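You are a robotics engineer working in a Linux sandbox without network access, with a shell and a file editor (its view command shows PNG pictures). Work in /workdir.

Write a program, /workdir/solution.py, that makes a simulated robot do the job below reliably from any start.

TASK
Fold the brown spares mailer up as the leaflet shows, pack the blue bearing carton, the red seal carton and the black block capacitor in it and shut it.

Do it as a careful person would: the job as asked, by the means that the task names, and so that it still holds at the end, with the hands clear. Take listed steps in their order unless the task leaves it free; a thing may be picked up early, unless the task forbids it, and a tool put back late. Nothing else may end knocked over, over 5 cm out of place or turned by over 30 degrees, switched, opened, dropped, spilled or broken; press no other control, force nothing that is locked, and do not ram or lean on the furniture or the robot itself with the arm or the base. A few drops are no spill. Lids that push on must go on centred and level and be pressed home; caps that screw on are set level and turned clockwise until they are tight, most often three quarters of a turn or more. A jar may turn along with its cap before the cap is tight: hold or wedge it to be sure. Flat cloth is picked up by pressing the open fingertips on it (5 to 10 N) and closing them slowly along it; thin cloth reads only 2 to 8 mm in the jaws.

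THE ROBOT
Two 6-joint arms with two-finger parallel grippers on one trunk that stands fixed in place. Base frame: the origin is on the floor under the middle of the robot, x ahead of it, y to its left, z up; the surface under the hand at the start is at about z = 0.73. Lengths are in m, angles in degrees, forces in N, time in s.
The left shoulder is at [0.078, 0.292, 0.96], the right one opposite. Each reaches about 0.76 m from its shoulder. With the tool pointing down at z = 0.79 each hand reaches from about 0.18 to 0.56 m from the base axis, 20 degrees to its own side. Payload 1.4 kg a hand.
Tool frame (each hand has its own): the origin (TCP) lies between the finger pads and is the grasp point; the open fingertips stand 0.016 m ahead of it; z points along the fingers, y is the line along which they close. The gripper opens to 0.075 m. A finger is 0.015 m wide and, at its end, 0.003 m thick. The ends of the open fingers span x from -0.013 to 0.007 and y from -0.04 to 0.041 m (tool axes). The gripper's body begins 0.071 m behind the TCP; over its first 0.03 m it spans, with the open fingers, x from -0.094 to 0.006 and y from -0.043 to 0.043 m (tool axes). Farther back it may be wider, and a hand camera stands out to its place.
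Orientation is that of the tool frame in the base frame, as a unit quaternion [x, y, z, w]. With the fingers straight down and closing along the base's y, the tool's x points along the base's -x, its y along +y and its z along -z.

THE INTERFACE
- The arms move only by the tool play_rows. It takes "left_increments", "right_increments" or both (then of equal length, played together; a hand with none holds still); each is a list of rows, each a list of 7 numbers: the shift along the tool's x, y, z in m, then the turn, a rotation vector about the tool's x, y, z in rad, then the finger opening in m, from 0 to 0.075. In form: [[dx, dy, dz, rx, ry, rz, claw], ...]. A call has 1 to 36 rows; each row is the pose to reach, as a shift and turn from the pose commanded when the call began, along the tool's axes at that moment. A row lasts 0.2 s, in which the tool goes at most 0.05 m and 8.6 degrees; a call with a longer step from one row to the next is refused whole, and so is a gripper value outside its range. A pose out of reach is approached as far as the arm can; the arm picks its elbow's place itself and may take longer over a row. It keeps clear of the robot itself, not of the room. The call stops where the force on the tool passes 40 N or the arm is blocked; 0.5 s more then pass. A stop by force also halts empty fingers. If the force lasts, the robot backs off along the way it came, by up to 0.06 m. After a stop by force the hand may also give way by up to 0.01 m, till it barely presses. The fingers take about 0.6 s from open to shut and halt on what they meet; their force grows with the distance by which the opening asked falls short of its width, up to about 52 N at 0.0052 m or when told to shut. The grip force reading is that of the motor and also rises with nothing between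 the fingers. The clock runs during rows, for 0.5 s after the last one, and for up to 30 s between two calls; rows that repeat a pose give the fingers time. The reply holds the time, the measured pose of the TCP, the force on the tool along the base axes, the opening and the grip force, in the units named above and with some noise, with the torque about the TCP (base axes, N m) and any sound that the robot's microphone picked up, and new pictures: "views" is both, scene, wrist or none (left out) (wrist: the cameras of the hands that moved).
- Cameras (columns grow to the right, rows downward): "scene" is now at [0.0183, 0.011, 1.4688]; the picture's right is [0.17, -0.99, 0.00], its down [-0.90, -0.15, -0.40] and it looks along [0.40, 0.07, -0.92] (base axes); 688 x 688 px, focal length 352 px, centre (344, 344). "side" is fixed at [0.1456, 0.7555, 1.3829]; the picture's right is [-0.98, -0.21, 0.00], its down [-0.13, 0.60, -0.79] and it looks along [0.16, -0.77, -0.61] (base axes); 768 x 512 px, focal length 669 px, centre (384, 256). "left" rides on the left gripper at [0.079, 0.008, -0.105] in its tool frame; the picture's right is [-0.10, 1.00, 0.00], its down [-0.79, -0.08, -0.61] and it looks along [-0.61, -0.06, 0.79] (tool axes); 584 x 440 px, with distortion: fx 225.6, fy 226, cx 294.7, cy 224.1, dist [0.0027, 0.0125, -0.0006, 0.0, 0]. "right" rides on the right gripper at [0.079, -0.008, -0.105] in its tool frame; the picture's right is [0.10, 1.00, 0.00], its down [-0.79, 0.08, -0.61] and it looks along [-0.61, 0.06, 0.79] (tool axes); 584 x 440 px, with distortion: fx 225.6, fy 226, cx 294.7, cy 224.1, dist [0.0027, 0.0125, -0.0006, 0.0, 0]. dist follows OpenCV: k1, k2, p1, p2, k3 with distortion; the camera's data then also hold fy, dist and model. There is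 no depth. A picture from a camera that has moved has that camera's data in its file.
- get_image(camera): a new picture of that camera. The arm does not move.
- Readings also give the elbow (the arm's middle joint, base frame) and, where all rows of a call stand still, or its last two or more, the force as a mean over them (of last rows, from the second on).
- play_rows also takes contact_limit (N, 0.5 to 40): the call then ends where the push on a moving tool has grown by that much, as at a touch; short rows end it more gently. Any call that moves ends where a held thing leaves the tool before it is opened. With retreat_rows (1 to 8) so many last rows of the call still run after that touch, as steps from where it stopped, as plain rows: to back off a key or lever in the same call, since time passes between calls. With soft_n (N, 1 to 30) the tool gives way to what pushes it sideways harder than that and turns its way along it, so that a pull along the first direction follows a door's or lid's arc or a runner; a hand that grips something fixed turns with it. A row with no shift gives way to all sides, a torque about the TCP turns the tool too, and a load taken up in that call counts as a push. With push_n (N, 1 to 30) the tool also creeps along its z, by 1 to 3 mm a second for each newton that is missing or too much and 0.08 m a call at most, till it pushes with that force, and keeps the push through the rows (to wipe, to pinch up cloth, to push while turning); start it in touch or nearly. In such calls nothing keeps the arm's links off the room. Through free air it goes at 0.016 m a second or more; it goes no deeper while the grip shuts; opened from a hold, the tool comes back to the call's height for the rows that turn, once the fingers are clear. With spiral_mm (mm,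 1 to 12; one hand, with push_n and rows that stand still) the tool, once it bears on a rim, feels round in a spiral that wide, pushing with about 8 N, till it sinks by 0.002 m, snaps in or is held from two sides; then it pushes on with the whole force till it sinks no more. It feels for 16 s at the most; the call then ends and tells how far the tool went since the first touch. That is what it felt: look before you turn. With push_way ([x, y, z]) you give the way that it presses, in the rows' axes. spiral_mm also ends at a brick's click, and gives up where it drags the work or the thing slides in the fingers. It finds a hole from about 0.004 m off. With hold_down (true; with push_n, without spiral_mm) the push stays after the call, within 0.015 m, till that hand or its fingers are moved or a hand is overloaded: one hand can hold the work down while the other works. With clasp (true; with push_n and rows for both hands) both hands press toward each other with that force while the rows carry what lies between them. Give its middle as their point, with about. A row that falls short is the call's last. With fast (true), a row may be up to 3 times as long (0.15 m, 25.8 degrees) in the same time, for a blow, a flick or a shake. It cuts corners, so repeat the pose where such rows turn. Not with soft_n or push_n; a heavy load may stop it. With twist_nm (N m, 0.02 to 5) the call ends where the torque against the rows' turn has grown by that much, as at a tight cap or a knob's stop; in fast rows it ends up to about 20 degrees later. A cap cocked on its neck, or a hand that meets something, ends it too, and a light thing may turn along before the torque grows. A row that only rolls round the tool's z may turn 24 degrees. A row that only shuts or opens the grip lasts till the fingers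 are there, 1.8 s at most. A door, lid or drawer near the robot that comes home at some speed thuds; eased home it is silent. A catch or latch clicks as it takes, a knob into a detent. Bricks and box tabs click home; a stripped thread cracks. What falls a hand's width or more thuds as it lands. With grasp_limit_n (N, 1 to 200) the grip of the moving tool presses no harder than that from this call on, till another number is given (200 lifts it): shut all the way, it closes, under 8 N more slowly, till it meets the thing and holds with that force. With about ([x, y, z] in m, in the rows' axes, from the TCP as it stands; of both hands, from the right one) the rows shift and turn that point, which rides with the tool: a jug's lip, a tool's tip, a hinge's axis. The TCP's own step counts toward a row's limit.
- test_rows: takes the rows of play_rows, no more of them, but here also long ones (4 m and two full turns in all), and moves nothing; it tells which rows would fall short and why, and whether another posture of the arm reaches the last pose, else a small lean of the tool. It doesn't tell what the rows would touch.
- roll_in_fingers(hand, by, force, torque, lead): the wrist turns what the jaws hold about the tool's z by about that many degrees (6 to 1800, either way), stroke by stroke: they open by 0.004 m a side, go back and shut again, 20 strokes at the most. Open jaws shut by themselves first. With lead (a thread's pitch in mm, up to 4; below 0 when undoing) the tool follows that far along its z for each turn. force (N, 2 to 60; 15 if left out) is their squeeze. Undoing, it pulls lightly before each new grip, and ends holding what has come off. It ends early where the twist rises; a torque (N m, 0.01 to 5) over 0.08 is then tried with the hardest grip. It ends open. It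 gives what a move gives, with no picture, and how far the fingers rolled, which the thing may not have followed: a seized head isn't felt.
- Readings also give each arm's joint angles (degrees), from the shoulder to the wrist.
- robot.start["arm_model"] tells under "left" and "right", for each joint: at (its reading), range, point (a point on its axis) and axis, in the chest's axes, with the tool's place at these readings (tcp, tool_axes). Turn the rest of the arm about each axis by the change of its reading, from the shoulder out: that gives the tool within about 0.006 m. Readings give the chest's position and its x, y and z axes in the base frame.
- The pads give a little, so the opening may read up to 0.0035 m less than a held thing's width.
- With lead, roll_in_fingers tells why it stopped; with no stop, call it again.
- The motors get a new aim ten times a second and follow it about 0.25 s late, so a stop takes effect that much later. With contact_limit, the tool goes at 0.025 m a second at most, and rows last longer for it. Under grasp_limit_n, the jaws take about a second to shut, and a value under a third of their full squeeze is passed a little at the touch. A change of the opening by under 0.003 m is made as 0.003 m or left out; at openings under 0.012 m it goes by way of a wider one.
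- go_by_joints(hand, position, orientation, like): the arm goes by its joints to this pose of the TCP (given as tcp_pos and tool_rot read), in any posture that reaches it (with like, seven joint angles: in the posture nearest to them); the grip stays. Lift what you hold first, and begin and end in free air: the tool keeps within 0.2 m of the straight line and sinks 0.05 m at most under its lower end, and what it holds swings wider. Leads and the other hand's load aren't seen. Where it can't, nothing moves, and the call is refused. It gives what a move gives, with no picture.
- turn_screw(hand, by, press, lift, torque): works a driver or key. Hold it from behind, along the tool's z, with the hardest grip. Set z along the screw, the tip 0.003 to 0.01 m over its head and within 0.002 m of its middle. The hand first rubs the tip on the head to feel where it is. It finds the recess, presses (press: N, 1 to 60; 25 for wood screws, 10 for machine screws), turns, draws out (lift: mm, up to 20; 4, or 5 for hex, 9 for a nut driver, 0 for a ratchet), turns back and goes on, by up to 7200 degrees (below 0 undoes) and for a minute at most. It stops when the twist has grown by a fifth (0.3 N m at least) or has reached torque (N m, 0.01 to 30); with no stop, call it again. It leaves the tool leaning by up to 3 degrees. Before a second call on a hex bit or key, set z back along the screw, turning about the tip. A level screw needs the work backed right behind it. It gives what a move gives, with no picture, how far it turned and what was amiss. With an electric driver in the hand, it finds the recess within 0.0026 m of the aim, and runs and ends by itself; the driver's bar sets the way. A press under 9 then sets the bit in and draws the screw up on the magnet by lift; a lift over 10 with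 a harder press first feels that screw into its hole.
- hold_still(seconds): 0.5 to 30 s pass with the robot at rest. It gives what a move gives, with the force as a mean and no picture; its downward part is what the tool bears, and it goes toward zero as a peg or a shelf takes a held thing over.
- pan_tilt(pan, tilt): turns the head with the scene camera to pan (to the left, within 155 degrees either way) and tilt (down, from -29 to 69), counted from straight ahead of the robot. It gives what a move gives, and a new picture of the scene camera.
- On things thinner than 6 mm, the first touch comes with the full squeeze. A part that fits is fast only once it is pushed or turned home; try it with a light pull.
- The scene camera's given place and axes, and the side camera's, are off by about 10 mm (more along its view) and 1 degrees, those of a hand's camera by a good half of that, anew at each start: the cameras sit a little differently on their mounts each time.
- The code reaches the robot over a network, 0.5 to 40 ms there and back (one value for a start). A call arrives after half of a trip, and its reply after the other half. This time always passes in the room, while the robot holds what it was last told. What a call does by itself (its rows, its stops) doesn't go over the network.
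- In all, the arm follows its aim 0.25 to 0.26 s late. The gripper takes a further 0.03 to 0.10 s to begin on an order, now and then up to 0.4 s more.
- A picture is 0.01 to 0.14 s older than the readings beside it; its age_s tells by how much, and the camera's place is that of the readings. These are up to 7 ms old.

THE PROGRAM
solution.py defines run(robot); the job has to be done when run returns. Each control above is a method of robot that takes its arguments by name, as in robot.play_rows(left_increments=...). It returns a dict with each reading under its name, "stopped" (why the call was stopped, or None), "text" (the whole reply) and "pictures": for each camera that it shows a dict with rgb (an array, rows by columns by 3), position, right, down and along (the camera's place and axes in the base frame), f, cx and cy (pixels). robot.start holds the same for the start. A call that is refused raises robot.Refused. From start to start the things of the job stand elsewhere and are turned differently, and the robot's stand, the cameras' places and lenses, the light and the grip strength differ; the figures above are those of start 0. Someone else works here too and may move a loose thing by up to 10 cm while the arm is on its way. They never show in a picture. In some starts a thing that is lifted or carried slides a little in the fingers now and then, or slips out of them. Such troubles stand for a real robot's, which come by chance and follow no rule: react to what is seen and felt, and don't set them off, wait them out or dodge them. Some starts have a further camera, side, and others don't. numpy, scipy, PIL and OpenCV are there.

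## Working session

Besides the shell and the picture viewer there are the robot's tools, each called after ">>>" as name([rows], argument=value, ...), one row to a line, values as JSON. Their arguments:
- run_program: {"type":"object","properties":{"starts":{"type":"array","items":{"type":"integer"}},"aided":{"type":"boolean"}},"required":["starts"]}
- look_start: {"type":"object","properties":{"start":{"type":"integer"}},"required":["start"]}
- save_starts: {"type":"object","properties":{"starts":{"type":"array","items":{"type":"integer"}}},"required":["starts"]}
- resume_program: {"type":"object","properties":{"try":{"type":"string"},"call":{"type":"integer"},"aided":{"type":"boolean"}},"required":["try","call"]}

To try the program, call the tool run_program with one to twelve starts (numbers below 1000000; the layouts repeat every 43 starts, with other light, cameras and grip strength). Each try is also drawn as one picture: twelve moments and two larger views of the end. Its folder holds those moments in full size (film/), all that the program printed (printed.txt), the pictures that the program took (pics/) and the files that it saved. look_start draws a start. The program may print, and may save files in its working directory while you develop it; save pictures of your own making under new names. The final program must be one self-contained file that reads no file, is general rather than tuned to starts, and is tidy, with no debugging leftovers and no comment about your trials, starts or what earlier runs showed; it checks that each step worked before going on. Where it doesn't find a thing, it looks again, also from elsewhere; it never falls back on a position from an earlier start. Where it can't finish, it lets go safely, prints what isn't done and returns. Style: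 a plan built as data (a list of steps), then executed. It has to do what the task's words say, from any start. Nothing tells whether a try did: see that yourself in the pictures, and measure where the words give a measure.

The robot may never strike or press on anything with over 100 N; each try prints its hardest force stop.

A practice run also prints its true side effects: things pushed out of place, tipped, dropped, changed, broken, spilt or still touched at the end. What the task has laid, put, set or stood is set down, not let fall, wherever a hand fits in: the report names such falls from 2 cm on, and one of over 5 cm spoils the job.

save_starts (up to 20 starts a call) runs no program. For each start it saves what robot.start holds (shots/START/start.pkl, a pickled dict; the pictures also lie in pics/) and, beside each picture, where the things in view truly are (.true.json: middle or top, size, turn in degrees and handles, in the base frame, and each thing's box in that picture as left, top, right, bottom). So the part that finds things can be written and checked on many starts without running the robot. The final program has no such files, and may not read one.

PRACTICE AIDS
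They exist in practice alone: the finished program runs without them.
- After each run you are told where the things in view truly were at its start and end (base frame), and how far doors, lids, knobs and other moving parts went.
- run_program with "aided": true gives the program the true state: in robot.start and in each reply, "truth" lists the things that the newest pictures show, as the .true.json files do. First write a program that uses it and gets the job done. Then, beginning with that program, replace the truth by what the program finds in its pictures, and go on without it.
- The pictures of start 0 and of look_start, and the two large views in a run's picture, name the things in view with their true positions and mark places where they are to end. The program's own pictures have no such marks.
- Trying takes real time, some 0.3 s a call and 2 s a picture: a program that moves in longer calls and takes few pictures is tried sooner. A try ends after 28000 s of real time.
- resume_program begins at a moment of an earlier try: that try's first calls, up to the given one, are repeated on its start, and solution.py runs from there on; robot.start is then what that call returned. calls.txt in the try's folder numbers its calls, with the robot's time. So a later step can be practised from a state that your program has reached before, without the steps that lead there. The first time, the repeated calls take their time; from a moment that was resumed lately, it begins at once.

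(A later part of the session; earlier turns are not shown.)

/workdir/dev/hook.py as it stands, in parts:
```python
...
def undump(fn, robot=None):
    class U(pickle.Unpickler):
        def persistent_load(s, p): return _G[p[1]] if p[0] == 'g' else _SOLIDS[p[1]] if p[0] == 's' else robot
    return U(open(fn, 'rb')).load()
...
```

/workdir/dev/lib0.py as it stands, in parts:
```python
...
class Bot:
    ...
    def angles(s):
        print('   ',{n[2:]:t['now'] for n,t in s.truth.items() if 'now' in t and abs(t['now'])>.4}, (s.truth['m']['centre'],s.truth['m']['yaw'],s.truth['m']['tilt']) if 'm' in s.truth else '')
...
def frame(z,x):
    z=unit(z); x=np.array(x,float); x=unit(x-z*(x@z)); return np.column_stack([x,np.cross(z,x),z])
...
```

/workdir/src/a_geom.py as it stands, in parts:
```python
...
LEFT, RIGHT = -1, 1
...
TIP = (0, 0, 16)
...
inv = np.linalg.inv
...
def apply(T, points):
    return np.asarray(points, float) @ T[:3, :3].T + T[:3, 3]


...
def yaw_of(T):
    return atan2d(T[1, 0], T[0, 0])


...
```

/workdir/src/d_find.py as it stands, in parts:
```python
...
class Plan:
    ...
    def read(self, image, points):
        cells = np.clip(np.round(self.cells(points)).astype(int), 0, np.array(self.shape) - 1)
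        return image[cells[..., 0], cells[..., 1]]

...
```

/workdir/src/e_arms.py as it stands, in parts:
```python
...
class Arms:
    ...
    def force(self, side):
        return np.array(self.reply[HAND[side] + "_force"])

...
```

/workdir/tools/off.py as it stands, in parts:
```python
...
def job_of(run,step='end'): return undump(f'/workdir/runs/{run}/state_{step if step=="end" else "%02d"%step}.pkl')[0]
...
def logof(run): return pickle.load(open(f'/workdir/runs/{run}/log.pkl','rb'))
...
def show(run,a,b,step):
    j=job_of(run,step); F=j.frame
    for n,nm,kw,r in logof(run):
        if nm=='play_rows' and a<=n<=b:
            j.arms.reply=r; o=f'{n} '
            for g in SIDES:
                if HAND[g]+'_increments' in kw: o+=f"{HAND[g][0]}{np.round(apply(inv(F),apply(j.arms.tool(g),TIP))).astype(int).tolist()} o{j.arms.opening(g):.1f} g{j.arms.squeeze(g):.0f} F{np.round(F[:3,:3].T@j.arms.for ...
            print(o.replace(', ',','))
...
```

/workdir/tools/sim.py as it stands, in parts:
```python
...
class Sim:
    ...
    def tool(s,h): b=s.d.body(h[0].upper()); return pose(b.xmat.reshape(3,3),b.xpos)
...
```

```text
truly, parts that move: brown spares mailer right wall top turns from 90 (shut) to 0 (open) degrees: -0 at the start, -0.1 to 99.1 on the way, 81.1 at the end; brown spares mailer right outer wall turns from 90 (shut) to 0 (open) degrees: -0 at the start, -0 to 90.4 on the way, 89.6 at the end; brown spares mailer right inner wall turns from 90 (shut) to 0 (open) degrees: -0 at the start, -0 to 111.6 on the way, 98.2 at the end; brown spares mailer right front ear turns from 90 (shut) to 0 (open) degrees: -0 at the start, -0 to 172 on the way, 89.5 at the end; brown spares mailer left front ear turns from 90 (shut) to 0 (open) degrees: -0 at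 the start, -0 to 172 on the way, 89.5 at the end; brown spares mailer right back ear turns from 90 (shut) to 0 (open) degrees: 0 at the start, 0 to 169.7 on the way, 89.5 at the end; brown spares mailer front wall turns from 90 (shut) to 0 (open) degrees: 0 at the start, -26.5 to 89.5 on the way, 89.2 at the end; brown spares mailer left outer wall turns from 90 (shut) to 0 (open) degrees: -0 at the start, -4.3 to 90.4 on the way, 89.6 at the end
UNDONE []

start 284: the program ran to its end; ended at 702 s after 522 calls; force stops 0; side effects: none; picture: runs/131_start284/film.png
truly, at the start (base frame, m): brown spares mailer middle [0.455, -0.121, 0.731], turned -39.0 degrees; blue bearing carton middle [0.542, 0.338, 0.738], turned -98.0 degrees; brown spares mailer inside top [0.457, -0.118, 0.733], turned -39.0 degrees; red seal carton middle [0.622, 0.225, 0.74], turned -148.0 degrees; black block capacitor middle [0.378, -0.363, 0.739], turned -118.0 degrees; large former block middle [0.42, 0.49, 0.736], turned -8.0 degrees; small former block middle [0.43, 0.59, 0.736], turned 8.0 degrees; brown spares mailer left front ear middle [0.316, -0.113, 0.731], turned to -0.0 degrees (shut 90.0, open 0.0); steel clamp collar middle [0.545, 0.505, 0.735], turned -90.0 degrees; brown spares mailer left outer wall middle [0.358, -0.042, 0.731], turned to -0.0 degrees (shut 90.0, open 0.0); brown spares mailer front wall middle [0.403, -0.185, 0.731], turned to 0.0 degrees (shut 90.0, open 0.0); brown spares mailer left wall top middle [0.331, -0.02, 0.731], turned to -0.0 degrees (shut 90.0, open 0.0); brown spares mailer left inner wall middle [0.305, 0.001, 0.731], turned to -0.0 degrees (shut 90.0, open 0.0); medium former block middle [0.58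, 0.595, 0.736], turned 0.0 degrees; brown spares mailer left back ear middle [0.419, 0.013, 0.731], turned to 0.0 degrees (shut 90.0, open 0.0); brass wing nut middle [0.62, 0.48, 0.744], turned -65.0 degrees
truly, at the end (base frame, m): brown spares mailer middle [0.388, -0.005, 0.731], turned -87.0 degrees; blue bearing carton middle [0.382, 0.039, 0.741], turned -89.0 degrees; brown spares mailer inside top [0.392, -0.004, 0.733], turned -87.0 degrees; red seal carton middle [0.392, -0.004, 0.743], turned -93.0 degrees; black block capacitor middle [0.392, -0.052, 0.742], turned -176.0 degrees; brown spares mailer right wall top middle [0.393, -0.095, 0.795], turned to 80.2 degrees (shut 90.0, open 0.0); brown spares mailer left wall top middle [0.384, 0.085, 0.795], turned to 79.8 degrees (shut 90.0, open 0.0); brown spares mailer right front ear middle [0.364, -0.096, 0.762], turned to 89.5 degrees (shut 90.0, open 0.0); brown spares mailer left front ear middle [0.355, 0.084, 0.762], turned to 89.5 degrees (shut 90.0, open 0.0); brown spares mailer right outer wall middle [0.393, -0.098, 0.763], turned to 89.6 degrees (shut 90.0, open 0.0); brown spares mailer right inner wall middle [0.393, -0.091, 0.765], turned to 99.1 degrees (shut 90.0, open 0.0); brown spares mailer left outer wall middle [0.384, 0.089, 0.763], turned to 89.6 degrees (shut 90.0, open 0.0); brown spares mailer right lid wing middle [0.394, -0.081, 0.77], turned to 103.2 degrees (shut 90.0, open 0.0); brown spares mailer left inner wall middle [0.384, 0.082, 0.765], turned to 99.5 degrees (shut 90.0, open 0.0); brown spares mailer left lid wing middle [0.386, 0.074, 0.769], turned to 99.1 degrees (shut 90.0, open 0.0); brown spares mailer right back ear middle [0.421, -0.093, 0.761], turned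 to 89.5 degrees (shut 90.0, open 0.0)
truly, parts that move: brown spares mailer left front ear turns from 90 (shut) to 0 (open) degrees: -0 at the start, -0 to 172 on the way, 89.5 at the end; brown spares mailer left outer wall turns from 90 (shut) to 0 (open) degrees: -0 at the start, -5.2 to 90.4 on the way, 89.6 at the end; brown spares mailer front wall turns from 90 (shut) to 0 (open) degrees: 0 at the start, -28.3 to 91.9 on the way, 89.2 at the end; brown spares mailer left wall top turns from 90 (shut) to 0 (open) degrees: -0 at the start, -0.1 to 98.1 on the way, 79.8 at the end; brown spares mailer left inner wall turns from 90 (shut) to 0 (open) degrees: -0 at the start, -0 to 111.8 on the way, 99.5 at the end; brown spares mailer left back ear turns from 90 (shut) to 0 (open) degrees: 0 at the start, 0 to 170.2 on the way, 89.5 at the end; brown spares mailer right front ear turns from 90 (shut) to 0 (open) degrees: -0 at the start, -0 to 171.9 on the way, 89.5 at the end; brown spares mailer right outer wall turns from 90 (shut) to 0 (open) degrees: -0 at the start, -0 to 90.4 on the way, 89.6 at the end
7 [103-137] FAIL 368,-4,-87 front1 :: raise the front wall: the front wall's edge slipped from the fingers
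19 [377-391] FAIL 384,-1,-90 lid-2 :: pack the blue bearing carton: the hand missed the blue bearing carton
   blu None
UNDONE []

start 285: the program ran to its end; ended at 664 s after 480 calls; force stops 0; side effects: none; picture: runs/131_start285/film.png
truly, at the start (base frame, m): brown spares mailer middle [0.466, 0.011, 0.731], turned -135.0 degrees; blue bearing carton middle [0.289, 0.191, 0.738], turned 66.0 degrees; brown spares mailer inside top [0.469, 0.008, 0.733], turned -135.0 degrees; red seal carton middle [0.437, 0.3, 0.74], turned -156.0 degrees; black block capacitor middle [0.399, -0.21, 0.739], turned 119.0 degrees; brown spares mailer right wall top middle [0.353, -0.103, 0.731], turned to -0.0 degrees (shut 90.0, open 0.0); brown spares mailer right inner wall middle [0.33, -0.127, 0.731], turned to -0.0 degrees (shut 90.0, open 0.0); brown spares mailer right outer wall middle [0.378, -0.078, 0.731], turned to -0.0 degrees (shut 90.0, open 0.0); brown spares mailer right front ear middle [0.329, -0.012, 0.731], turned to -0.0 degrees (shut 90.0, open 0.0); brown spares mailer right back ear middle [0.445, -0.127, 0.731], turned to 0.0 degrees (shut 90.0, open 0.0); brown spares mailer front wall middle [0.407, 0.069, 0.731], turned to 0.0 degrees (shut 90.0, open 0.0); brown spares mailer back wall middle [0.525, -0.048, 0.731], turned to -0.0 degrees (shut 90.0, open 0.0); brown spares mailer right lid wing middle [0.509, -0.179, 0.731], turned to 0.0 degrees (shut 90.0, open 0.0); brown spares mailer lid middle [0.583, -0.105, 0.731], turned to -0.0 degrees (shut 90.0, open 0.0); brown spares mailer left front ear middle [0.487, 0.148, 0.731], turned to -0.0 degrees (shut 90.0, open 0.0); brown spares mailer left outer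 wall middle [0.554, 0.1, 0.731], turned to -0.0 degrees (shut 90.0, open 0.0)
truly, at the end (base frame, m): brown spares mailer middle [0.388, -0.01, 0.731], turned -89.0 degrees; blue bearing carton middle [0.384, 0.034, 0.741], turned 1.0 degrees; red seal carton middle [0.39, -0.01, 0.743], turned 178.0 degrees; black block capacitor middle [0.392, -0.056, 0.742], turned 1.0 degrees; brown spares mailer right wall top middle [0.39, -0.1, 0.795], turned to 79.5 degrees (shut 90.0, open 0.0); brown spares mailer left wall top middle [0.386, 0.08, 0.795], turned to 80.0 degrees (shut 90.0, open 0.0); brown spares mailer right front ear middle [0.361, -0.101, 0.762], turned to 89.5 degrees (shut 90.0, open 0.0); brown spares mailer left front ear middle [0.357, 0.079, 0.762], turned to 89.5 degrees (shut 90.0, open 0.0); brown spares mailer right outer wall middle [0.391, -0.103, 0.763], turned to 89.7 degrees (shut 90.0, open 0.0); brown spares mailer right inner wall middle [0.39, -0.096, 0.765], turned to 99.8 degrees (shut 90.0, open 0.0); brown spares mailer left outer wall middle [0.386, 0.083, 0.763], turned to 89.6 degrees (shut 90.0, open 0.0); brown spares mailer right lid wing middle [0.392, -0.087, 0.77], turned to 103.2 degrees (shut 90.0, open 0.0); brown spares mailer left inner wall middle [0.386, 0.076, 0.765], turned to 99.3 degrees (shut 90.0, open 0.0); brown spares mailer left lid wing middle [0.388, 0.068, 0.77], turned to 99.3 degrees (shut 90.0, open 0.0); brown spares mailer right back ear middle [0.419, -0.099, 0.761], turned to 89.5 degrees (shut 90.0, open 0.0); brown spares mailer left back ear middle [0.414, 0.081, 0.761], turned to 89.5 degrees (shut 90.0, open 0.0)
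truly, parts that move: brown spares mailer right wall top turns from 90 (shut) to 0 (open) degrees: -0 at the start, -0.1 to 98.1 on the way, 79.5 at the end; brown spares mailer right inner wall turns from 90 (shut) to 0 (open) degrees: -0 at the start, -0 to 111.3 on the way, 99.8 at the end; brown spares mailer right outer wall turns from 90 (shut) to 0 (open) degrees: -0 at the start, -0 to 90.4 on the way, 89.7 at the end; brown spares mailer right front ear turns from 90 (shut) to 0 (open) degrees: -0 at the start, -0 to 171.9 on the way, 89.5 at the end; brown spares mailer right back ear turns from 90 (shut) to 0 (open) degrees: 0 at the start, 0 to 170.1 on the way, 89.5 at the end; brown spares mailer front wall turns from 90 (shut) to 0 (open) degrees: 0 at the start, -25.6 to 90 on the way, 89.2 at the end; brown spares mailer back wall turns from 90 (shut) to 0 (open) degrees: -0 at the start, -0 to 138.6 on the way, 91.2 at the end; brown spares mailer right lid wing turns from 90 (shut) to 0 (open) degrees: 0 at the start, 0 to 172 on the way, 103.2 at the end
UNDONE []
```

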